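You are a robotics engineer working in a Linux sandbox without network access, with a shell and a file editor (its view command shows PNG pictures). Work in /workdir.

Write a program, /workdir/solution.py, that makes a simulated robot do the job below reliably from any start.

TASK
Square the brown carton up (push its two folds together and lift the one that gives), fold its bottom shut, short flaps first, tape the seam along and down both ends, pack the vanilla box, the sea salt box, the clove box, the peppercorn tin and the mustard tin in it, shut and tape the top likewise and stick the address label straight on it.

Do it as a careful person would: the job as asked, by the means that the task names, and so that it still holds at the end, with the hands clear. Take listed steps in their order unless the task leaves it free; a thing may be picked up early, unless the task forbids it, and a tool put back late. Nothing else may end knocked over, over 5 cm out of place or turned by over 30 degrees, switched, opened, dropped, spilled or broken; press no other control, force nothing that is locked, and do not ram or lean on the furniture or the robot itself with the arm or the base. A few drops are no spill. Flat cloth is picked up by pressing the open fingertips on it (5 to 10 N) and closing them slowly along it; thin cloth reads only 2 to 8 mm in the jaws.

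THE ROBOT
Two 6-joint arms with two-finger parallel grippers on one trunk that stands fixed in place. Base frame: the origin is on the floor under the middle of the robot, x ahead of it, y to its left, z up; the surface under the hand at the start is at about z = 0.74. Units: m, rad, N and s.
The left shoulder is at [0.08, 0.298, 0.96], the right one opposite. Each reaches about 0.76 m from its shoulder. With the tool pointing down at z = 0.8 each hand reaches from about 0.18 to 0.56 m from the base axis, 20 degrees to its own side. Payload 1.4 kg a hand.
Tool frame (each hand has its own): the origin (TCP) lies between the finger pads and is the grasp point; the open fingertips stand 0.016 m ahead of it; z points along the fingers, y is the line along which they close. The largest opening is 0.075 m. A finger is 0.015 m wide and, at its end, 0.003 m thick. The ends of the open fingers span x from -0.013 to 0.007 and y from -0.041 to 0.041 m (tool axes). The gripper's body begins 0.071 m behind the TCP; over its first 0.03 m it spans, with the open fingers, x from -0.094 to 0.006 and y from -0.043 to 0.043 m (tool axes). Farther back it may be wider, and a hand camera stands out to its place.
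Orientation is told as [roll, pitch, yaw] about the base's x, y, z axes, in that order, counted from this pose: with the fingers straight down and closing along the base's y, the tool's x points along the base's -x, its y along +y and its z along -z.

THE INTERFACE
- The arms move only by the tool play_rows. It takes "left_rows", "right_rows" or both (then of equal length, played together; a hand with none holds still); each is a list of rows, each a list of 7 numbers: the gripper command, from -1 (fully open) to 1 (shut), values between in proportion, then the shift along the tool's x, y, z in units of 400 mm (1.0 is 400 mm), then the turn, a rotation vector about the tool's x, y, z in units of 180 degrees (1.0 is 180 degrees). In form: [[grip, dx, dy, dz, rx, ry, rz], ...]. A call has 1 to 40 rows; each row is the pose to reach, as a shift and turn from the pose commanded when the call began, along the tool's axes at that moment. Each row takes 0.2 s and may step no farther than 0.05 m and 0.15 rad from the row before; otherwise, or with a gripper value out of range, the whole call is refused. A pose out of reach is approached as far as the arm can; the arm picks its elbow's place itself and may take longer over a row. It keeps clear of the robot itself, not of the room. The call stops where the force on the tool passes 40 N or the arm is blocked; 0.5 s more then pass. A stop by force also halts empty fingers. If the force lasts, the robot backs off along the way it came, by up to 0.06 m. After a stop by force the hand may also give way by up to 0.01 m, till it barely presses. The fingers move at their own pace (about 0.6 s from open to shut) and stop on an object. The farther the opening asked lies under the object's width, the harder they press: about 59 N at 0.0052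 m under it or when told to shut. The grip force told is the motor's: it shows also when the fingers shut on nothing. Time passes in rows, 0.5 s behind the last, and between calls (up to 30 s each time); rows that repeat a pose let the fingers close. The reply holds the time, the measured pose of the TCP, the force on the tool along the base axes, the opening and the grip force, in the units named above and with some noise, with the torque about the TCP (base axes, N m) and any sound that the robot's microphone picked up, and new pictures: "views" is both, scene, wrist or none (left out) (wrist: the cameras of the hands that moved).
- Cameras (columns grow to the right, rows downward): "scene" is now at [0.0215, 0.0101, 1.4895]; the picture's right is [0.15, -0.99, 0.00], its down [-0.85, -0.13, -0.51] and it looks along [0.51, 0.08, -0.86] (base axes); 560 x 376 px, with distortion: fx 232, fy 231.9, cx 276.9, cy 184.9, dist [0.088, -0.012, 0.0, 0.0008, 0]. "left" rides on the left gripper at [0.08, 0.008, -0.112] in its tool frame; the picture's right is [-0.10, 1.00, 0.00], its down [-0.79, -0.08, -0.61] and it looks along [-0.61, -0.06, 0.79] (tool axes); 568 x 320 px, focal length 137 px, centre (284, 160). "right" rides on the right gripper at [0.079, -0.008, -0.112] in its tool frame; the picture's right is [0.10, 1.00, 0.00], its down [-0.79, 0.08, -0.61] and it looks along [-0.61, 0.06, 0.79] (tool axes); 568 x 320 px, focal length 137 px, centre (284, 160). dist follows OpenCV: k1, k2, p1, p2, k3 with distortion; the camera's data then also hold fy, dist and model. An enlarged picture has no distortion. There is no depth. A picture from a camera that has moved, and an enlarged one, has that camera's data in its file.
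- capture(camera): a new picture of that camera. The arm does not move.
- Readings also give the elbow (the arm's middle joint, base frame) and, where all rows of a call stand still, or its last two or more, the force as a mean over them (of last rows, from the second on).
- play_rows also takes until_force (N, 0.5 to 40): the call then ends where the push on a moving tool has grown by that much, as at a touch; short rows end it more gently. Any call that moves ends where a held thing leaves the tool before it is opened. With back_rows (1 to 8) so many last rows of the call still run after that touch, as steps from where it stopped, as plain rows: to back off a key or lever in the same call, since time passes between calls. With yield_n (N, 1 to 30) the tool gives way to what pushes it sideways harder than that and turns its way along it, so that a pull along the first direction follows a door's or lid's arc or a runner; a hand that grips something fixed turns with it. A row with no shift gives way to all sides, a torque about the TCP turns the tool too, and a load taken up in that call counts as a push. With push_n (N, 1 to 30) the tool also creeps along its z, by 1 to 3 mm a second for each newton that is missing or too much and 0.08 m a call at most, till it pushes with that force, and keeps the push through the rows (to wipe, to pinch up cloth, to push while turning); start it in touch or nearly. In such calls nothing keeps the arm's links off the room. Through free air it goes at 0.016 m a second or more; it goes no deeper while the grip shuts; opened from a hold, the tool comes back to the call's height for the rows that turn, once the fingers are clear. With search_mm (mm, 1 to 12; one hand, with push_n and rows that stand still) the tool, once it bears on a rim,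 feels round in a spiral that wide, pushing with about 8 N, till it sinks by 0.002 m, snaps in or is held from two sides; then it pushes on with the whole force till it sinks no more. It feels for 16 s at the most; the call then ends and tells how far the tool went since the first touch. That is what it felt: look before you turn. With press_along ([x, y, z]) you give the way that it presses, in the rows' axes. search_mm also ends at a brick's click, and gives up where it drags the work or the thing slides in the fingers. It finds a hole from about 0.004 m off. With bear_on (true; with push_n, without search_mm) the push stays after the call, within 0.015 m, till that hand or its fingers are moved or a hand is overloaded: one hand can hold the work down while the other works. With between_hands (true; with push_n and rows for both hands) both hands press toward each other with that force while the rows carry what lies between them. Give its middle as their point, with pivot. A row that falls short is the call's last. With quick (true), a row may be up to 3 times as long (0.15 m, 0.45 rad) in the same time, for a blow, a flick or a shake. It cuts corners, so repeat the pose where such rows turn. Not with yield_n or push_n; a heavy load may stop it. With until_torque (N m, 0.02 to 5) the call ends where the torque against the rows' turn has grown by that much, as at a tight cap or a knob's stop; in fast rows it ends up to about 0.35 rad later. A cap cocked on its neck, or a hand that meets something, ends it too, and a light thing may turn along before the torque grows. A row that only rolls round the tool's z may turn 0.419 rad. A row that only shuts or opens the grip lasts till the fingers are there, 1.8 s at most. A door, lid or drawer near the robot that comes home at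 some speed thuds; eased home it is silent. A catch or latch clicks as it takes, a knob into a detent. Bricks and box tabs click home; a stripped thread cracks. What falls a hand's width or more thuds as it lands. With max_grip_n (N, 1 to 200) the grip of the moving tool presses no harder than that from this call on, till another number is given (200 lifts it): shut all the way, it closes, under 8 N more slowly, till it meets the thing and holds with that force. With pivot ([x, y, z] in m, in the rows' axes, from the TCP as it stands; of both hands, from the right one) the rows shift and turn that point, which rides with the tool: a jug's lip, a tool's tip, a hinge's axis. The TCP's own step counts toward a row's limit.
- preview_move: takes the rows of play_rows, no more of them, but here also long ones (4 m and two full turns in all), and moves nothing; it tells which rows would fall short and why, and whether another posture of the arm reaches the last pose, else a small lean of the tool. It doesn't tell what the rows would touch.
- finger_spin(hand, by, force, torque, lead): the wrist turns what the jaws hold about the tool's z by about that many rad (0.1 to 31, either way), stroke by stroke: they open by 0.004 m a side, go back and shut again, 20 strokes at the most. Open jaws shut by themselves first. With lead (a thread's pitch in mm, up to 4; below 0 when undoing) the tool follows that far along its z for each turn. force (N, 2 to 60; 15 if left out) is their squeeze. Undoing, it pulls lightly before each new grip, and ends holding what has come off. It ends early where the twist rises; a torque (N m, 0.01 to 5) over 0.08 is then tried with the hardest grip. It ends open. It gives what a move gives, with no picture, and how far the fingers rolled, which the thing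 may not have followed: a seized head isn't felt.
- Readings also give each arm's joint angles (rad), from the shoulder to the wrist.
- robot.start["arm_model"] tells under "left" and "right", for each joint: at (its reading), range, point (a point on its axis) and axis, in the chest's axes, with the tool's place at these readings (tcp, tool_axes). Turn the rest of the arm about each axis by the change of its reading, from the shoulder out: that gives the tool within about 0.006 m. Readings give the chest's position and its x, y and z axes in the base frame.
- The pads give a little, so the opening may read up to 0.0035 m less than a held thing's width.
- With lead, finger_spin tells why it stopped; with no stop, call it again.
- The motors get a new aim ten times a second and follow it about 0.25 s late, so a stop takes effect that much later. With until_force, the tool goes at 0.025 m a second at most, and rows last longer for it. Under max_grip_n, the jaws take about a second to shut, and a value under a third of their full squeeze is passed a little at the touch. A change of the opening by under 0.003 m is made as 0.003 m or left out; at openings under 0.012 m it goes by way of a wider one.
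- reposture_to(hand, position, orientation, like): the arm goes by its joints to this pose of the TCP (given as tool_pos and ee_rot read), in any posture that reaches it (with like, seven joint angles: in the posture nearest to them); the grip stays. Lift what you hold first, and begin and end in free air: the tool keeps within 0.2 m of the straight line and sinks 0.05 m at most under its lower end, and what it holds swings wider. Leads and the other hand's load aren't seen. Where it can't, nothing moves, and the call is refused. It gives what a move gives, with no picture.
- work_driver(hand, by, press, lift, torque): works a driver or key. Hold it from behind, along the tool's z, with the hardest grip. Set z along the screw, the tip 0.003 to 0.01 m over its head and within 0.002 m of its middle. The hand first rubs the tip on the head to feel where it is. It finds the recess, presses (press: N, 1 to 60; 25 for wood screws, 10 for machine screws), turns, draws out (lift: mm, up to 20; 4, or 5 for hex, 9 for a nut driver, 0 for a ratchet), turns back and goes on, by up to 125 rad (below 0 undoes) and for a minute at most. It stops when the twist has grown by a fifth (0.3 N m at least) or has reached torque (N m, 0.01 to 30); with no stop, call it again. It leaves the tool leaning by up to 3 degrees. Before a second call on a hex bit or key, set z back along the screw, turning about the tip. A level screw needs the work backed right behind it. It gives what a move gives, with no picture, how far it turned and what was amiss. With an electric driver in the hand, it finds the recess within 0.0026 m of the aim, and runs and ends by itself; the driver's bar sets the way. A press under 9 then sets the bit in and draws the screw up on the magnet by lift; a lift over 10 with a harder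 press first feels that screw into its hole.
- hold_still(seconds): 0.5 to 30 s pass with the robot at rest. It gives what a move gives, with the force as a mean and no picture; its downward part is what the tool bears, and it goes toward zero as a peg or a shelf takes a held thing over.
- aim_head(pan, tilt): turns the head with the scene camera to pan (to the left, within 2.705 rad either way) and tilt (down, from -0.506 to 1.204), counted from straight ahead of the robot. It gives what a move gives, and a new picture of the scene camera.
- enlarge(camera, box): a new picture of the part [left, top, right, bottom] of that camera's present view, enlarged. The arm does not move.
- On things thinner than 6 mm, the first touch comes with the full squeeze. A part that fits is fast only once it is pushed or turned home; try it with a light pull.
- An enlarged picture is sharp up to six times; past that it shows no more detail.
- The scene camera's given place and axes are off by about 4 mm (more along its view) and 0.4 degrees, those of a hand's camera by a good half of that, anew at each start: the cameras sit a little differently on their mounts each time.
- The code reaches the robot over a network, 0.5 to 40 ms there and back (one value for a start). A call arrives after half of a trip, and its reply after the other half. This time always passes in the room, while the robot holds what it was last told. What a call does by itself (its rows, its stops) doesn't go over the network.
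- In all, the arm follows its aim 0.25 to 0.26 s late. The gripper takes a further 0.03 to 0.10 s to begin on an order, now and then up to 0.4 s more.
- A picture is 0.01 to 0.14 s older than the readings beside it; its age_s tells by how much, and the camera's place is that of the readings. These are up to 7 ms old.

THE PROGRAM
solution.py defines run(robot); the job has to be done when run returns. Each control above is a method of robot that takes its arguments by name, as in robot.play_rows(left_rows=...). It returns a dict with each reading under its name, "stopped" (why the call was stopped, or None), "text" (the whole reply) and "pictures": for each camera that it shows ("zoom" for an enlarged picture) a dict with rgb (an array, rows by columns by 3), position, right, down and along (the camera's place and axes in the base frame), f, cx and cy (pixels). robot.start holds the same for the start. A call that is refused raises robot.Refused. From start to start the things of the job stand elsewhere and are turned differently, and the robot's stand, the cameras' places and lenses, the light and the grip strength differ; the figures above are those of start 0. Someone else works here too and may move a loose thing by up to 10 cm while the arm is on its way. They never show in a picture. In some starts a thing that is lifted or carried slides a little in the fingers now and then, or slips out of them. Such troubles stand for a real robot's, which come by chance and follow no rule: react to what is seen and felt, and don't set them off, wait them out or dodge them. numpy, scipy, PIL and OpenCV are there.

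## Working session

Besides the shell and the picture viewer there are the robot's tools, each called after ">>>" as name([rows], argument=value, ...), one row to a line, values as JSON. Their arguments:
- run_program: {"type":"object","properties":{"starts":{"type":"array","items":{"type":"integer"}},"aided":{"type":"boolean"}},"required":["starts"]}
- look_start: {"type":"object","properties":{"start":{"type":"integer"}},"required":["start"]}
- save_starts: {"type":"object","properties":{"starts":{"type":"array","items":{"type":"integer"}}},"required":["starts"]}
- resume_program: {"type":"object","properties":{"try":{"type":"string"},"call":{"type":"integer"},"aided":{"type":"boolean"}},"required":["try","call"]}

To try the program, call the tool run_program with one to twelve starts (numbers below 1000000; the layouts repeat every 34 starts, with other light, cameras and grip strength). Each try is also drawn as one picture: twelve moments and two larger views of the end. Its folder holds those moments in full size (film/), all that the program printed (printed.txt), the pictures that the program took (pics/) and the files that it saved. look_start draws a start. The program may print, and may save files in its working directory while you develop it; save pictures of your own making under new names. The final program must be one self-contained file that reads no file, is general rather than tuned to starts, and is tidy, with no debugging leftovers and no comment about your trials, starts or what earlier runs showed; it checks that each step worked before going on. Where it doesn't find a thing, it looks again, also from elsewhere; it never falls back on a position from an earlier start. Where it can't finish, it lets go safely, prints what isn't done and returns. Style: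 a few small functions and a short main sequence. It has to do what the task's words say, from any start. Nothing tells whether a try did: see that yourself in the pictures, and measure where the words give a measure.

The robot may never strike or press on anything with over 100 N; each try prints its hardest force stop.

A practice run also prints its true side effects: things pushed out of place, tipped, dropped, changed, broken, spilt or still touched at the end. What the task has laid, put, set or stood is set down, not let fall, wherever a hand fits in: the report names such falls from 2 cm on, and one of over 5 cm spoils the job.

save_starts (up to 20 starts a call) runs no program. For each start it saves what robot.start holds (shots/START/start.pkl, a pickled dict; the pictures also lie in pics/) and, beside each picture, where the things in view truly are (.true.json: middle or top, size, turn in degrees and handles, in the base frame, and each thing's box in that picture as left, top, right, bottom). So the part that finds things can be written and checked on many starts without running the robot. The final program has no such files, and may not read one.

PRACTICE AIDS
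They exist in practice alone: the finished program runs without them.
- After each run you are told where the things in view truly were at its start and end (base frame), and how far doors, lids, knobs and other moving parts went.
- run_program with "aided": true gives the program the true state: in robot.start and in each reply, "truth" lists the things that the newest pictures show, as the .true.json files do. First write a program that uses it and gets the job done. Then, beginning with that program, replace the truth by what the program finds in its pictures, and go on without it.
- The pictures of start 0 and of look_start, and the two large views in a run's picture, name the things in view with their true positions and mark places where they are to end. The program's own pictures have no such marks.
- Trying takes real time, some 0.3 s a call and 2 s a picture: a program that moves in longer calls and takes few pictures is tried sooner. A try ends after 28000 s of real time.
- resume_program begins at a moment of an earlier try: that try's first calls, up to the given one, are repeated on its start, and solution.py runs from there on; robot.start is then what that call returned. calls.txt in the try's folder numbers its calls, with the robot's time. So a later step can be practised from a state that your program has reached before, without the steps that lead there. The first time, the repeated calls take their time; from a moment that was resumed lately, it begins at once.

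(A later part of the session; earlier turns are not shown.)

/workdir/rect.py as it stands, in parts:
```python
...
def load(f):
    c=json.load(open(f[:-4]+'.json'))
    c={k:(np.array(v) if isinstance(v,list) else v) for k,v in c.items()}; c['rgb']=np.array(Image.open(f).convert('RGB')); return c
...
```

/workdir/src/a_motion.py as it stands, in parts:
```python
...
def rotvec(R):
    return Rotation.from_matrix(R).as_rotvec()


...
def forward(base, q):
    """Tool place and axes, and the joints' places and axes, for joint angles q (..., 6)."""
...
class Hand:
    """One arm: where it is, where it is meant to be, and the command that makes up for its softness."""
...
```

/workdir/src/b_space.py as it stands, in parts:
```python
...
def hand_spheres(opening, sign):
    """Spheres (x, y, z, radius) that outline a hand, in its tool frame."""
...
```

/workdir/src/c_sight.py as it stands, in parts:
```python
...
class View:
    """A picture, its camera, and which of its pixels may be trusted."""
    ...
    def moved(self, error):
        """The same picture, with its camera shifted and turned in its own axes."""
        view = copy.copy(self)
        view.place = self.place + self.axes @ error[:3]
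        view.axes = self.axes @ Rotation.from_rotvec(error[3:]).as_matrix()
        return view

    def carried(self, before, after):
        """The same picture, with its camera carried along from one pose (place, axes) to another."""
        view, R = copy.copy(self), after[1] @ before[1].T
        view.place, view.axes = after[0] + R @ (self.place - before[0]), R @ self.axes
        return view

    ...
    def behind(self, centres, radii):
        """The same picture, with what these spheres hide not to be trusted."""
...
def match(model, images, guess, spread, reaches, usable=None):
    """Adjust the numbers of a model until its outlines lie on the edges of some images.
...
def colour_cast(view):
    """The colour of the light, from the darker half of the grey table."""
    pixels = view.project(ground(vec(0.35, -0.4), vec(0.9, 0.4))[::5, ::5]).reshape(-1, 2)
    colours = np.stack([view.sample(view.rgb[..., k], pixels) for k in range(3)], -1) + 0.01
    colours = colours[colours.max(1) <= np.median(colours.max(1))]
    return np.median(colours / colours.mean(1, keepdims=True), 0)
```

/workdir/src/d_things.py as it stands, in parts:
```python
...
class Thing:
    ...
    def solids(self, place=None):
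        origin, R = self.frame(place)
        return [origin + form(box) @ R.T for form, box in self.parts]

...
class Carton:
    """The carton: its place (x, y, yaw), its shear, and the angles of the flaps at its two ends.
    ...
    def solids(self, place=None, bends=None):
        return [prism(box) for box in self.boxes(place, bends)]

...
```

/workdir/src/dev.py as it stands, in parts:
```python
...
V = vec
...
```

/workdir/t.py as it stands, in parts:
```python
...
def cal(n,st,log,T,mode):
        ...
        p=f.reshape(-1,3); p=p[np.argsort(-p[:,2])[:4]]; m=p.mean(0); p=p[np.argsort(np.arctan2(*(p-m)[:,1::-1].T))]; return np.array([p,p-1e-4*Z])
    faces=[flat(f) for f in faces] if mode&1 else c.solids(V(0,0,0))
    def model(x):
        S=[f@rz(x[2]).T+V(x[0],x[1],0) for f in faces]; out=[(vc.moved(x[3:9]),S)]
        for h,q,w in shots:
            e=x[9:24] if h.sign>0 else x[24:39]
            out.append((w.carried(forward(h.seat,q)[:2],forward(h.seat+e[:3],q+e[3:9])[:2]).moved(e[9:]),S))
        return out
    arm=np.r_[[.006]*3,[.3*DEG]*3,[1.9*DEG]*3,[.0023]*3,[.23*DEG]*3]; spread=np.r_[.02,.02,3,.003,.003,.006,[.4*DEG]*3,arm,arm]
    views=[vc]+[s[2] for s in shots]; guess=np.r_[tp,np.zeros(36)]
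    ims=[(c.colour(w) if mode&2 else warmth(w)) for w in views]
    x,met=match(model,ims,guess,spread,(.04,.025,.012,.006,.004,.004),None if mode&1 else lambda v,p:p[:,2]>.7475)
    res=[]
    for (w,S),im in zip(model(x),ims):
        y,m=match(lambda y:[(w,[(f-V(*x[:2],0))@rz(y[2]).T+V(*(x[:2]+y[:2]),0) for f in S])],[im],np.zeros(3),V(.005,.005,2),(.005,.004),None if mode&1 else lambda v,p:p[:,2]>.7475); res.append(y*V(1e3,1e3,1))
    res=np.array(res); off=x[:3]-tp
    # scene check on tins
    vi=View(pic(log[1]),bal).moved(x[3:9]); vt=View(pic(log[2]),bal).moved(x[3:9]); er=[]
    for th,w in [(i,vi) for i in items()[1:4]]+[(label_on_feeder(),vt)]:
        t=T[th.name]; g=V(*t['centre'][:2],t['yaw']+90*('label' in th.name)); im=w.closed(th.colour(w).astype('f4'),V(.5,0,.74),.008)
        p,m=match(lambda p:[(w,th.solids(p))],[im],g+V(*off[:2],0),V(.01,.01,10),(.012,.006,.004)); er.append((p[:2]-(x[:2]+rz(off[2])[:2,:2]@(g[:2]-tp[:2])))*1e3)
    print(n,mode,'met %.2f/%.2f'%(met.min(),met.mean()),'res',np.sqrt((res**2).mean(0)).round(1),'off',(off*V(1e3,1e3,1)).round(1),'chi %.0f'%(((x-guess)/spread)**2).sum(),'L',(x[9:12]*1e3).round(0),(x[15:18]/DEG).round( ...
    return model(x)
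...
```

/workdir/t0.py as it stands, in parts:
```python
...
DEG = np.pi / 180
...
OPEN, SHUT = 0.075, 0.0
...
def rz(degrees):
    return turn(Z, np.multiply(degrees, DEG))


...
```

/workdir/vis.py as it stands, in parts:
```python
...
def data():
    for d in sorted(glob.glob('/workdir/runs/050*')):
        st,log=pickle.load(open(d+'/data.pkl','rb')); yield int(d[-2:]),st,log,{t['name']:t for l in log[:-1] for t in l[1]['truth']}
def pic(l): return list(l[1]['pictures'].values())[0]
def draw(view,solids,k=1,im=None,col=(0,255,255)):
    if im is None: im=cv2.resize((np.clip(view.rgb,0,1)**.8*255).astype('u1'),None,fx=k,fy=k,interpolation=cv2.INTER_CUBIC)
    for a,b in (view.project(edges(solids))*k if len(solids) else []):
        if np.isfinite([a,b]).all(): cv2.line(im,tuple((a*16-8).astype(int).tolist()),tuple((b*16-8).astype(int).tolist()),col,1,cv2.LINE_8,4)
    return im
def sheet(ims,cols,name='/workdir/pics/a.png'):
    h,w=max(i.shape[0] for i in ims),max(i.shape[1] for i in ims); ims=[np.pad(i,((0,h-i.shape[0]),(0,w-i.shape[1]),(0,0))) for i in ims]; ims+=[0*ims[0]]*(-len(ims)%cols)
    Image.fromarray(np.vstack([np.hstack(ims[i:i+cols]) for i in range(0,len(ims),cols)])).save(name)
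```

View /workdir/pics/a.png

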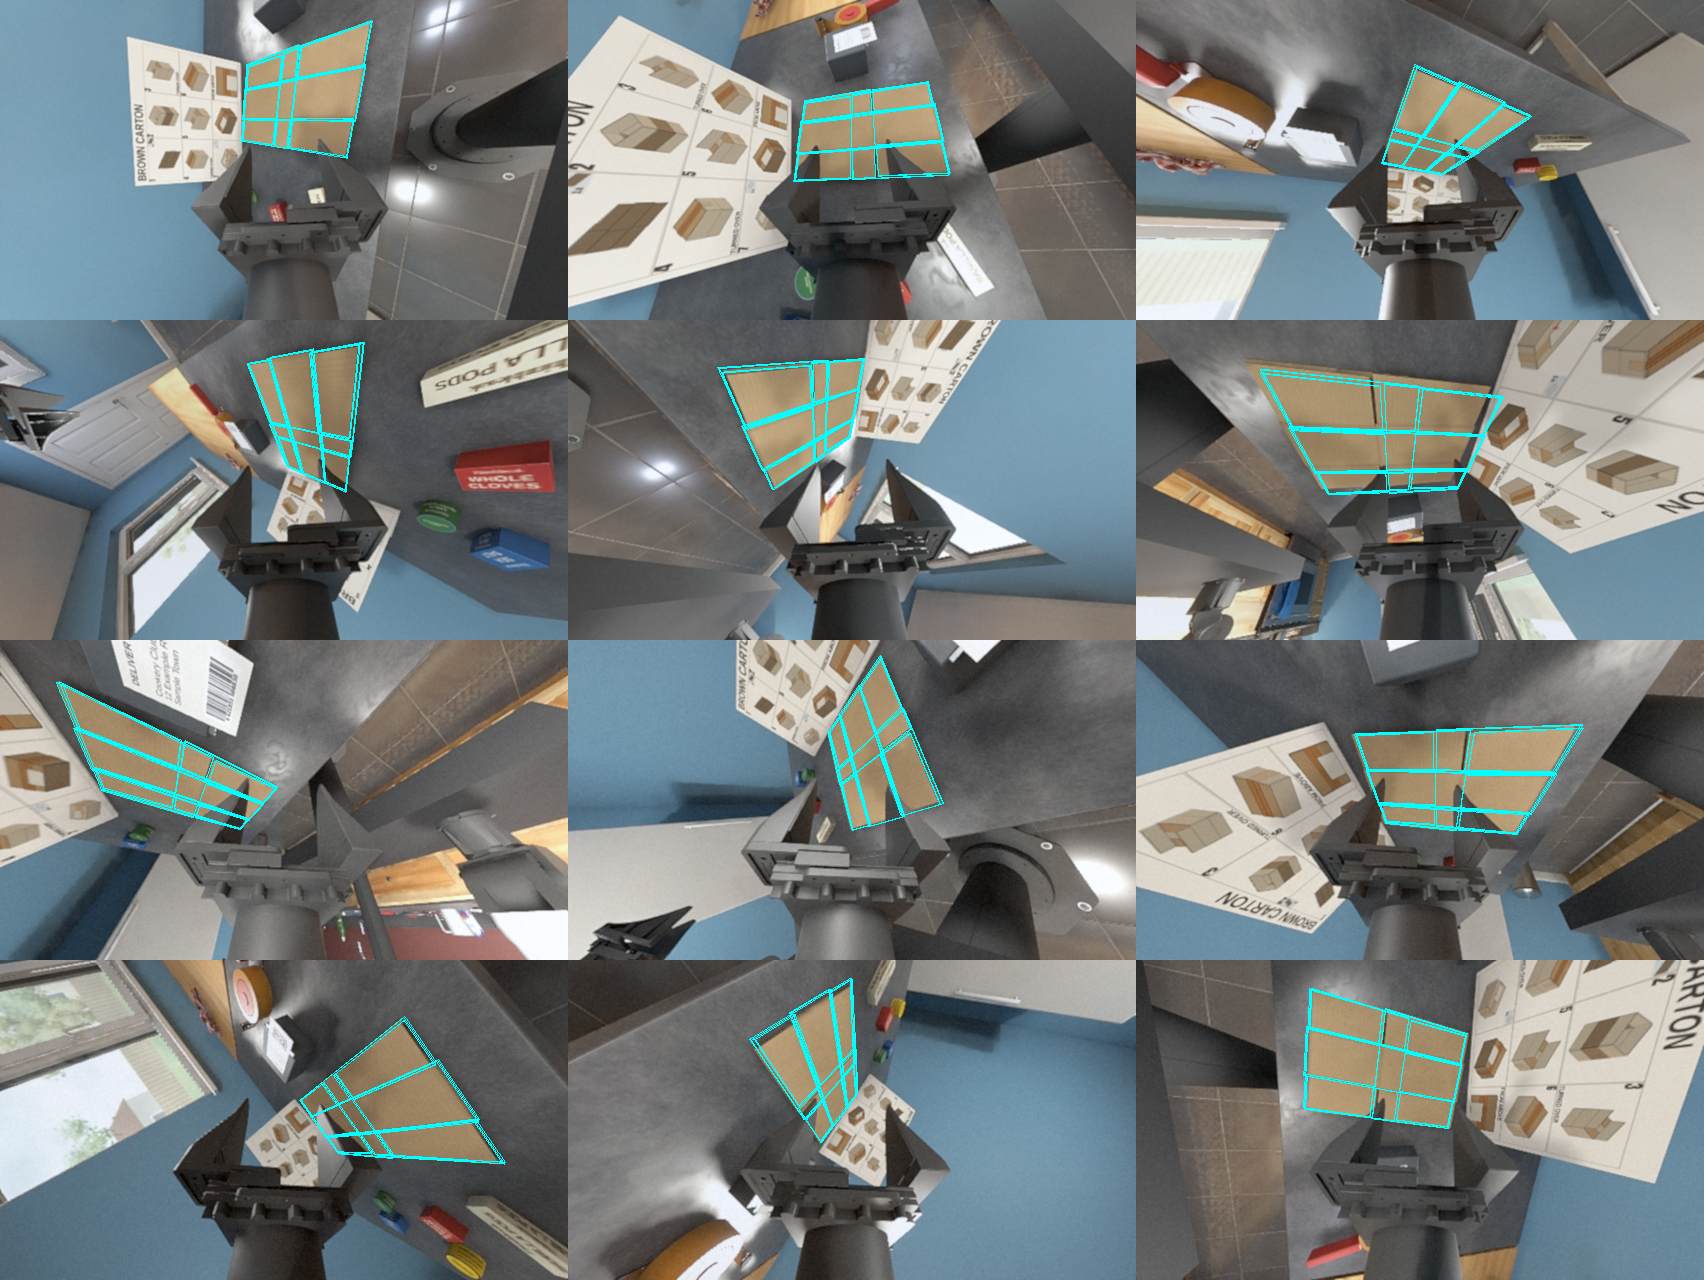

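```bash
cd /workdir && python - <<'E'
from vis import *
for n,st,log,T in data():
    out=[]
    for l in log[4:-1]:
        h=Hand(l[0],st); q=l[2][l[0]=='right']; p,R=forward(h.seat,q)[:2]; w=View(pic(l)); out.append(np.r_[R.T@(w.place-p)*1e3,rotvec(R.T@w.axes)/DEG,pic(l)['age_s']*100,q])
    out=np.array(out); print(n,[np.abs(o[:,:6]-np.median(o[:,:6],0)).max().round(1) for o in (out[:6],out[6:])])
    if n==39: print(out[:6].round(2))
E
grep "^#" runs/050*39/replies.txt | sed -n '8,20p' | cut -c1-420
```

```text
35 [np.float64(1.0), np.float64(1.6)]
36 [np.float64(0.9), np.float64(1.1)]
37 [np.float64(0.9), np.float64(1.1)]
39 [np.float64(0.7), np.float64(2.0)]
[[  79.83    7.33 -111.68  -28.43  -31.2    91.77    4.4    -0.15   -0.14    2.57   -0.01    0.48   -1.86]
 [  79.64    7.11 -111.64  -28.5   -31.33   91.8     2.7     0.04    0.87    1.23    1.01    1.05   -1.48]
 [  79.21    7.16 -112.05  -28.4   -31.41   91.78    3.1    -0.98    0.79    1.09    1.16   -0.38   -1.35]
 [  79.09    7.7  -111.68  -28.47  -31.29   91.8     3.5    -0.08    0.28    1.84    0.7     0.78   -0.05]
 [  79.05    7.85 -111.31  -28.45  -31.43   91.75    3.9    -0.86   -0.19    2.56   -0.15   -0.44    0.89]
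 [  79.25    8.02 -112.38  -28.44  -31.43   91.79    4.3    -0.45    1.09    0.49    1.37    0.09    0.98]]
41 [np.float64(0.7), np.float64(1.1)]
44 [np.float64(1.1), np.float64(1.0)]
48 [np.float64(0.5), np.float64(1.5)]
52 [np.float64(0.8), np.float64(1.3)]
53 [np.float64(0.7), np.float64(1.4)]
60 [np.float64(0.9), np.float64(1.2)]
61 [np.float64(1.1), np.float64(1.3)]
66 [np.float64(0.7), np.float64(1.0)]
#8 capture taken
#9 play_rows clock: 13.3 | left_tool_pos: [0.5286, 0.1508, 0.9381] | left_ee_rot: [-0.201, 1.035, 1.39] | left_wrist_force: [1.4, 0.2, 0.8] | left_torque: [0.04, 0.04, 0.01] | left_width: 0.075 | left_finger_force: 0.1 | left_joint angles: [-0.037, 0.871, 0.0, 1.232, 1.012, 0.524, 1.484] | left_elbow: [0.2819, 0.308, 1.1301] | right_tool_pos: [0.2486, -0.4497, 1.0985] | right_ee_rot: [0.0, -0.785, -0.525] | right_wri
#10 capture taken
#11 play_rows clock: 17.5 | left_tool_pos: [0.3434, -0.083, 0.886] | left_ee_rot: [-0.029, -0.389, 0.403] | left_wrist_force: [1.4, -1.7, 0.4] | left_torque: [-0.02, 0.08, -0.02] | left_width: 0.075 | left_finger_force: 0.0 | left_joint angles: [0.977, 0.789, 0.0, 1.086, 1.159, 1.946, 1.354] | left_elbow: [0.1758, 0.128, 1.1459] | right_tool_pos: [0.2485, -0.4498, 1.0985] | right_ee_rot: [0.0, -0.785, -0.527] | right
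#12 capture taken
#13 play_rows clock: 20.5 | left_tool_pos: [0.4007, 0.1532, 0.9408] | left_ee_rot: [-0.793, -0.283, -0.047] | left_wrist_force: [4.4, 0.4, -0.2] | left_torque: [0.06, 0.07, 0.07] | left_width: 0.075 | left_finger_force: 0.0 | left_joint angles: [0.08, 0.284, 0.0, 1.84, 0.7, 0.789, 0.047] | left_elbow: [0.154, 0.2921, 1.2131] | right_tool_pos: [0.2485, -0.4497, 1.0984] | right_ee_rot: [0.0, -0.785, -0.527] | right_wri
#14 capture taken
#15 play_rows clock: 24.5 | left_tool_pos: [0.3545, 0.1136, 0.9363] | left_ee_rot: [0.96, -0.309, -1.686] | left_wrist_force: [2.2, -1.4, 0.3] | left_torque: [0.03, 0.05, -0.02] | left_width: 0.075 | left_finger_force: 0.0 | left_joint angles: [0.86, -0.192, 0.0, 2.564, -0.152, 2.012, -0.885] | left_elbow: [0.0399, 0.323, 1.2188] | right_tool_pos: [0.2485, -0.4497, 1.0983] | right_ee_rot: [0.0, -0.785, -0.527] | righ
#16 capture taken
#17 play_rows clock: 28.7 | left_tool_pos: [0.5377, 0.0931, 0.8944] | left_ee_rot: [0.101, -0.178, -1.442] | left_wrist_force: [0.5, -0.1, -0.2] | left_torque: [0.06, 0.02, 0.02] | left_width: 0.075 | left_finger_force: 0.1 | left_joint angles: [0.449, 1.093, 0.0, 0.496, 1.372, 1.477, -0.976] | left_elbow: [0.2889, 0.1899, 1.0821] | right_tool_pos: [0.2485, -0.4497, 1.0983] | right_ee_rot: [0.0, -0.785, -0.527] | rig
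#18 capture taken
#19 play_rows clock: 32.9 | left_tool_pos: [0.2497, 0.4486, 1.1032] | left_ee_rot: [0.007, -0.792, 0.524] | left_wrist_force: [1.7, 0.0, 3.3] | left_torque: [0.01, 0.04, 0.03] | left_width: 0.075 | left_finger_force: 0.0 | left_joint angles: [-0.737, -0.557, 0.0, 1.873, 1.044, 1.428, -0.15] | left_elbow: [-0.0281, 0.22, 1.1839] | right_tool_pos: [0.2484, -0.4498, 1.0982] | right_ee_rot: [0.0, -0.785, -0.527] | right_
#20 play_rows clock: 38.2 | left_tool_pos: [0.2496, 0.4486, 1.103] | left_ee_rot: [0.007, -0.791, 0.525] | left_wrist_force: [0.8, 0.4, 1.2] | left_torque: [-0.01, 0.06, 0.03] | left_width: 0.075 | left_finger_force: 0.1 | left_joint angles: [-0.737, -0.557, 0.0, 1.873, 1.044, 1.428, -0.15] | left_elbow: [-0.0281, 0.22, 1.1839] | right_tool_pos: [0.391, -0.2292, 0.9027] | right_ee_rot: [-0.009, -0.164, 2.03] | right_
```

```bash
cd /workdir && sed -i 's/(.04,.025,.012,.006,.004,.004),None/(.06,.05,.04,.03,.025,.02,.016,.012,.008,.006,.004,.004),None/' t.py && python t.py "(3,4,7,9)" "(0,)"; cat > t3.py <<'E'
from vis import *
def warmth(view): return view.rgb[...,0]-view.rgb[...,2]
for n,st,log,T in data():
    if n not in (39,52,36): continue
    bal=colour_cast(View(pic(log[0]))); c=Carton(); t=T['brown carton inside']; c.place=V(*(V(*t['top'])+rz(t['yaw']+90)@V(.045,0,0))[:2],t['yaw']+90); S=c.solids(); print(n)
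    for l in log[4:-1]:
        h=Hand(l[0],st); q=l[2][l[0]=='right']; p,R,J,A=forward(h.seat,q); sp=hand_spheres(OPEN,h.sign); sp=sp[sp[:,2]>-.09]; w=View(pic(l),bal).behind(p+sp[:,:3]@R.T,sp[:,3]+.006)
        f=lambda e:[(w.carried((p,R),forward(h.seat+e[:3],q+np.r_[0,0,0,e[3:]])[:2]),S)]
        x,met=match(f,[warmth(w)],np.zeros(6),np.r_[[.01]*3,[3*DEG]*3],(.06,.04,.03,.02,.012,.008,.004,.004))
        com=p+R@V(-.02,0,-.11); tq=[np.cross(com-J[i],-7*Z)@A[i] for i in (3,4,5)]
        print(' ',l[0][0],(x[:3]*1e3).round(0),(x[3:]/DEG).round(1),met.round(2),'torque',np.round(tq,2),q.round(1))
E
python t3.py
```

```text
39 0 met 0.00/0.85 res [2.8 0.9 0.2] off [-0.8  0.9 -0.2] chi 36 L [-17.  -1.   2.] [-3.  -2.7 -1.2] R [15. -2.  0.] [ 1.3 -0.9 -0. ] things [-1 -3  2 -4 -1 -2  2  4]
41 0 met 0.92/0.98 res [1.4 0.7 0.3] off [-13.7   3.3   0.1] chi 17 L [-4.  1. -4.] [ 1.  -0.1  2.3] R [ 4.  0. -2.] [3.  0.2 1.4] things [ 5 -3  5 -4  4 -3  1  2]
52 0 met 0.69/0.91 res [1.8 1.7 0.4] off [-14.4  -3.3   0.7] chi 25 L [ 3.  0. -8.] [ 3.2  0.5 -2.8] R [ 1.  1. -7.] [ 3.1  0.6 -0.9] things [ 6 -7  5 -5  6 -5 -4  2]
60 0 met 0.86/0.97 res [1.  1.2 0.3] off [-6.8 -1.   0.1] chi 32 L [-10.   5.  -6.] [-0.3 -0.4  0. ] R [12. -6. -7.] [ 3.1 -2.4 -1.8] things [-2 -1 -1 -1  0 -2  0  2]
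5.453339576721191
36
  l [1. 3. 1.] [-1.   0.3 -0.1] [0.91] torque [-0.   -0.42  0.02] [ 0.   0.9  1.2  1.   1.1 -1.5]
  l [-14.   6. -10.] [-2.2 -0.6 -0.3] [0.79] torque [ 0.72 -0.11  0.14] [-0.7 -0.2  2.7 -0.3  0.1 -1.2]
  l [-1.  1. -3.] [-0.9  0.8  0.2] [0.85] torque [-0.09  0.1  -0.06] [-0.9  0.5  1.5  1.2 -0.5 -0.8]
  l [-4.  9. -1.] [-0.7  1.2  0.5] [0.84] torque [ 0.74 -0.07 -0.11] [-0.   0.2  2.3 -0.4  0.7  1.2]
  l [ 1. -5. -0.] [0.5 0.4 0.4] [0.87] torque [ 0.22  0.25 -0.03] [-0.8  0.8  0.9  1.2 -0.2  1.7]
  l [-8. -4. -4.] [-0.7 -0.3  0.6] [0.86] torque [ 0.42  0.3  -0.07] [-1.1 -0.3  2.5  0.3 -0.6  1.8]
  r [-7.  3. -6.] [-2.6  0.2  4.3] [0.94] torque [ 0.17 -0.3  -0.  ] [ 0.9  0.7  1.   1.4  0.4 -1.9]
  r [-5. -5.  4.] [-3.  -0.2  4.4] [0.88] torque [0.82 0.01 0.14] [ 0.1 -0.4  2.9 -0.5 -0.5 -1.5]
  r [-5. -2. -2.] [-2.3 -0.1  3. ] [0.93] torque [-0.23  0.19 -0.08] [ 0.1  0.5  1.5  1.2 -0.5 -0. ]
  r [-19.  -3.   3.] [-3.  -0.2  3.5] [0.71] torque [ 0.11 -0.19  0.07] [ 1.1 -0.1  2.3  0.7  0.7  0.5]
  r [-7. -3.  0.] [-2.7 -0.7  3.9] [0.87] torque [ 0.22  0.32 -0.12] [-0.  -0.1  2.4  0.4 -0.8  0.8]
  r [-7. -5. -6.] [-2.6 -1.2  4.5] [0.88] torque [ 0.27  0.3  -0.03] [ 0.2  0.8  0.9  1.2 -0.4  1.8]
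39
  l [-16.  -4.   1.] [-3.1 -2.4 -1. ] [0.98] torque [ 0.56 -0.24  0.09] [-0.2 -0.1  2.6 -0.   0.5 -1.9]
  l [-9. -8.  7.] [-1.2 -3.3  0. ] [0.96] torque [ 0.   -0.42  0.02] [ 0.   0.9  1.2  1.   1.  -1.5]
  l [-20.  -3.  -4.] [-3.  -3.  -1.2] [0.93] torque [ 0.07 -0.01  0.  ] [-1.   0.8  1.1  1.2 -0.4 -1.4]
  l [-22.  -3.  -0.] [-3.4 -2.4 -1.3] [0.86] torque [ 0.09 -0.27  0.11] [-0.1  0.3  1.8  0.7  0.8 -0. ]
  l [-21.   1.  -5.] [-3.8 -2.5 -0.9] [0.98] torque [ 0.59  0.17 -0.13] [-0.9 -0.2  2.6 -0.2 -0.4  0.9]
  l [-16.  -8.  16.] [-5.2 -2.8 -0.9] [0.98] torque [ 0.07  0.1  -0.02] [-0.4  1.1  0.5  1.4  0.1  1. ]
  r [ 2. -0. -1.] [ 0.8 -0.2  0.8] [0.93] torque [ 0.01 -0.1   0.  ] [ 0.3  0.3  1.8  1.1 -0.2 -1.8]
  r [ 6. -1. -8.] [ 1.4 -0.  -1.2] [0.93] torque [ 0.65 -0.19  0.14] [ 1.  -0.1  2.7 -0.5  0.5 -1.6]
  r [ 9.  3. -4.] [ 2.2 -0.1 -0.2] [0.98] torque [ 0.08 -0.15  0.04] [ 0.5  1.1  0.5  1.3  0.1 -0.9]
  r [ 7. -3. -9.] [1.4 0.3 0.4] [0.88] torque [-0.2  -0.26  0.12] [1.  0.5 1.5 1.2 0.9 0.5]
  r [ 3.  2. -1.] [1.2 0.1 0.1] [0.9] torque [ 0.44  0.25 -0.15] [ 0.1 -0.   2.6 -0.3 -0.8  0.9]
  r [12. -1. -3.] [ 2.2 -0.1  0.1] [0.97] torque [ 0.28  0.3  -0.03] [ 0.2  0.8  0.9  1.1 -0.4  1.8]
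52
  l [14. -5.  3.] [ 2.9 -1.  -2.1] [0.88] torque [ 0.18 -0.37  0.07] [ 0.2 -0.6  2.6  0.8  0.7 -1.4]
  l [-1. -3.  0.] [ 1.4 -1.3 -2.8] [0.93] torque [-0.05 -0.29  0.01] [-0.4  0.4  1.5  1.2  0.4 -1.3]
  l [ 7.  0. -6.] [ 2.9 -0.3 -1.7] [0.81] torque [ 0.22  0.22 -0.09] [-1.1 -0.4  2.4  0.7 -0.7 -0.1]
  l [14.  2. -4.] [ 2.7  0.2 -2.2] [0.94] torque [-0.2   0.01  0.03] [-0.4  0.5  1.4  1.3  0.2  0.4]
  l [6. 1. 2.] [ 2.  -0.7 -2.2] [0.73] torque [-0.25 -0.18  0.09] [0.2 0.  2.3 1.  0.8 1.1]
  l [ 4.  6. -7.] [ 2.5 -0.6 -1.5] [0.88] torque [ 0.3   0.25 -0.03] [-1.   0.3  1.5  1.  -0.3  1.9]
  r [-3. -5. -8.] [1.  1.4 1.3] [0.81] torque [0.67 0.11 0.13] [ 0.3  0.   2.1  0.3 -0.8 -1.8]
  r [-4. -7. -9.] [ 1.4  1.8 -0.3] [0.83] torque [ 0.25 -0.26  0.07] [ 1.   0.6  1.1  1.   0.3 -1.3]
  r [ 6. -0. -9.] [ 2.1  0.5 -1.1] [0.83] torque [ 0.54 -0.19  0.13] [ 1.1 -0.5  2.7  0.   0.7 -0.6]
  r [ 6. -1. -8.] [1.3 0.9 0.2] [0.9] torque [-0.21  0.32 -0.14] [ 0.4  0.4  1.5  1.3 -1.  -0. ]
  r [ 6. -5. -4.] [1.7 1.5 0. ] [0.7] torque [ 0.08  0.12 -0.01] [0.9 0.9 0.8 1.4 0.1 1.7]
  r [-0. -0. -9.] [0.7 1.  0.7] [0.8] torque [0.16 0.37 0.01] [ 0.3  0.   2.1  0.9 -0.7  1.9]
```

```bash
cd /workdir && sed -i 's/(.06,.05,.04,.03,.025,.02,.016,.012,.008,.006,.004,.004),None/(.04,.025,.018,.012,.008,.004,.004),None/; s/arm=np.r_\[\[.006\]\*3,\[.3\*DEG\]\*3/arm=np.r_[[float(sys.argv[3])]*3,[float(sys.argv[4])*DEG]*3/; s/x\[15:18\]/x[12:18]/; s/x\[30:33\]/x[27:33]/' t.py && for a in ".006 1.5" ".001 2"; do python t.py "(1,3,7,9,11)" "(0,)" $a | cut -c1-210; done; python - <<'E'
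import pickle
st=pickle.load(open('/workdir/shots/5/start.pkl','rb')); print(st['arm_model']['left'])
E
```

```text
36 0 met 0.83/0.93 res [0.9 1.  0.3] off [ 2.4  0.1 -0.4] chi 19 L [0. 3. 3.] [ 0.1  0.5  0.  -1.1  0.7  0.8] R [-10.  -0.   0.] [-0.6  0.2 -0.5 -2.7 -0.6  3.7] things [-2 -1 -4 -2 -2 -1  1  2]
39 0 met 0.48/0.86 res [2.4 0.9 0.3] off [-12.6   0.4  -0.3] chi 52 L [ 6. -1.  0.] [-1.8 -2.2  4.5 -5.6 -2.7 -2.6] R [ 3. -2.  7.] [-0.4  1.5  0.6  0.3 -1.  -0.1] things [-1 -3  3 -4 -1 -3  4  3]
52 0 met 0.69/0.91 res [1.8 1.7 0.4] off [-15.   -3.9   0.5] chi 20 L [ 5.  1. -6.] [-0.5 -0.   0.7  2.7  0.5 -3. ] R [ 1. -0. -4.] [-0.   0.3  0.6  2.5  0.6 -0.7] things [ 6 -6  5 -5  6 -5 -3  3]
60 0 met 0.93/0.97 res [0.9 1.2 0.3] off [-7.  -3.9 -0.4] chi 25 L [-6.  5. -6.] [-0.8  0.5 -1.4  0.2 -0.4  0. ] R [ 9. -4. -5.] [-1.   0.4  0.1  3.  -2.4 -1.9] things [-2 -1 -2 -1 -1 -2  0  2]
66 0 met 0.83/0.95 res [0.8 1.2 0.2] off [ 6.1 -4.  -0.6] chi 24 L [-8. -3.  1.] [ 0.4 -0.5  0.8 -3.5 -0.1 -1.9] R [13.  2.  1.] [-0.2  0.3  0.7  0.5  1.8  1.5] things [-2 -2 -1 -4 -1 -4 -2  2]
3.475928783416748
36 0 met 0.79/0.93 res [0.9 1.6 0.3] off [7.9 3.7 0.3] chi 25 L [0. 0. 0.] [ 1.1  0.3 -0.2 -0.8  0.7  0.8] R [-1. -0.  0.] [-0.1  0.2 -0.5 -2.6 -0.6  3.6] things [-2 -2 -4 -3 -2 -2  1  2]
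39 0 met 0.49/0.86 res [2.8 0.9 0.2] off [-16.2   1.4  -0.2] chi 49 L [ 0. -0.  0.] [-1.7 -2.5  4.8 -5.9 -2.7 -2.6] R [0. 0. 1.] [-0.5  0.8 -0.   1.4 -1.  -0.2] things [-1 -4  4 -4  0 -3  5  3]
52 0 met 0.69/0.89 res [1.9 2.1 0.3] off [-16.8  -2.7   0.7] chi 17 L [ 0.  0. -0.] [-0.2  0.   1.6  1.6  0.3 -2.8] R [-0. -0. -0.] [ 0.1  0.5  1.3  1.8  0.6 -0.7] things [ 7 -6  6 -4  6 -4 -4  2]
60 0 met 0.78/0.95 res [1.5 1.4 0.4] off [-7.1 -9.8 -1.2] chi 34 L [-1.  1. -0.] [-1.5  1.4 -1.6  0.1 -0.5  0.1] R [ 1. -0. -1.] [-2.5  1.2 -0.3  2.8 -2.3 -2.6] things [-2  0 -2 -1 -1 -2  0  2]
66 0 met 0.84/0.95 res [1.  1.1 0.2] off [ -0.6 -11.4  -1.5] chi 32 L [-1. -0.  0.] [-1.2 -1.   1.3 -3.6  0.2 -2.4] R [1. 0. 0.] [-1.1  0.2  0.6  0.7  1.9  1.5] things [-2 -2 -1 -3 -1 -2 -2  2]
3.584737539291382
{'at': [-0.85591, 0.39916, 0.0, 1.43588, 1.29608, 1.5797, -0.85224], 'range': [[-2.58309, 3.01942], [-1.53589, 2.05949], [0.0, 0.0], [0.03491, 3.05433], [-1.53589, 1.53589], [0.03491, 3.10669], [-2.05949, 2.05949]], 'point': [[0.06, 0.3, -0.0409], [0.0731, 0.3151, 0.0], [0.0731, 0.3151, 0.0], [0.1404, 0.3926, 0.2432], [0.3057, 0.583, 0.2372], [0.3321, 0.6134, 0.1636], [0.3062, 0.5841, 0.1279]], 'axis': [[0.0, 0.0, -1.0], [-0.7552, 0.6555, 0.0], [0.0, 0.0, 0.0], [-0.7552, 0.6555, 0.0], [-0.7552, 0.6555, 0.0], [0.6555, 0.7551, 0.0105], [-0.0002, -0.0138, 0.9999]], 'slides': [False, False, False, False, False, False, False], 'tcp': [0.2622, 0.5857, -0.0031], 'tool_axes': [[-1.0, -0.0038, -0.0002], [-0.0038, 0.9999, 0.0138], [0.0002, 0.0138, -0.9999]]}
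```

```bash
cd /workdir && cat >> t.py <<'E'
for k,(n,st,log,T) in enumerate(data()):
  if k==3:
    for (w,S),l in zip(M[1:7],log[4:10]):
        im=warmth(w); x,m=match(lambda e:[(w.moved(e),S)],[im],np.zeros(6),np.r_[[.02]*3,[4*DEG]*3],(.04,.03,.02,.012,.008,.004,.004))
        d=np.r_[w.axes@x[:3],w.axes@x[3:]]; p,R,J,A=forward(V(.06,.3,.96),l[2][0]); Jc=np.c_[np.cross(A,w.place-J),A]*np.r_[[1e3]*3,[200]*3]; dd=d*np.r_[[1e3]*3,[200]*3]
        a=Jc@dd/(Jc**2).sum(1); print((d[:3]*1e3).round(0),(d[3:]/DEG).round(1),m.round(2),'one joint',(a/DEG).round(1),'left',np.linalg.norm(dd-a[:,None]*Jc,axis=1).round(0))
    sheet([draw(w.moved(x),S,2)],1)
E
python t.py "(3,)" "(0,)" .006 .3 | cut -c1-200
```

```text
39 0 met 0.00/0.85 res [2.8 1.1 0.2] off [-0.7  0.9 -0.2] chi 36 L [-17.  -1.   2.] [-0.3 -0.1  0.  -3.  -2.7 -1.2] R [15. -2. -0.] [-0.3  0.5  0.1  1.3 -0.9 -0.1] things [-1 -3  2 -4 -1 -2  2  4]
4.1736695766448975
[-2.  0.  0.] [ 0.1 -0.2 -0.1] [0.99] one joint [-0.2 -0.2  0.1 -0.1  0.2  0.4] left [2. 2. 2. 2. 2. 2.]
[-0. -2.  4.] [ 0.6  0.3 -0.2] [0.95] one joint [-0.3 -0.4 -0.5  0.4 -0.1 -0.2] left [5. 4. 5. 5. 5. 5.]
[-5.  2. -5.] [ 0.1 -0.5 -0. ] [0.93] one joint [-0.4  0.5  0.8  0.5 -0.5  0.5] left [7. 6. 5. 7. 7. 7.]
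[-6.  0.  1.] [ 0.2 -0.6  0.3] [0.85] one joint [-0.  -0.5  0.3  0.4 -0.2 -0.1] left [6. 6. 6. 6. 6. 6.]
[-6.  3. -7.] [-0.6 -0.9 -0.1] [0.97] one joint [ 0.1  0.4  0.9  0.  -0.1 -1.2] left [11. 10.  8. 11. 11.  9.]
[ 5. -3. 12.] [-1.4 -2.5 -0.1] [0.98] one joint [-0.2 -1.8 -3.2 -2.1 -0.9  0.9] left [17.  8.  2. 14. 17. 16.]
```

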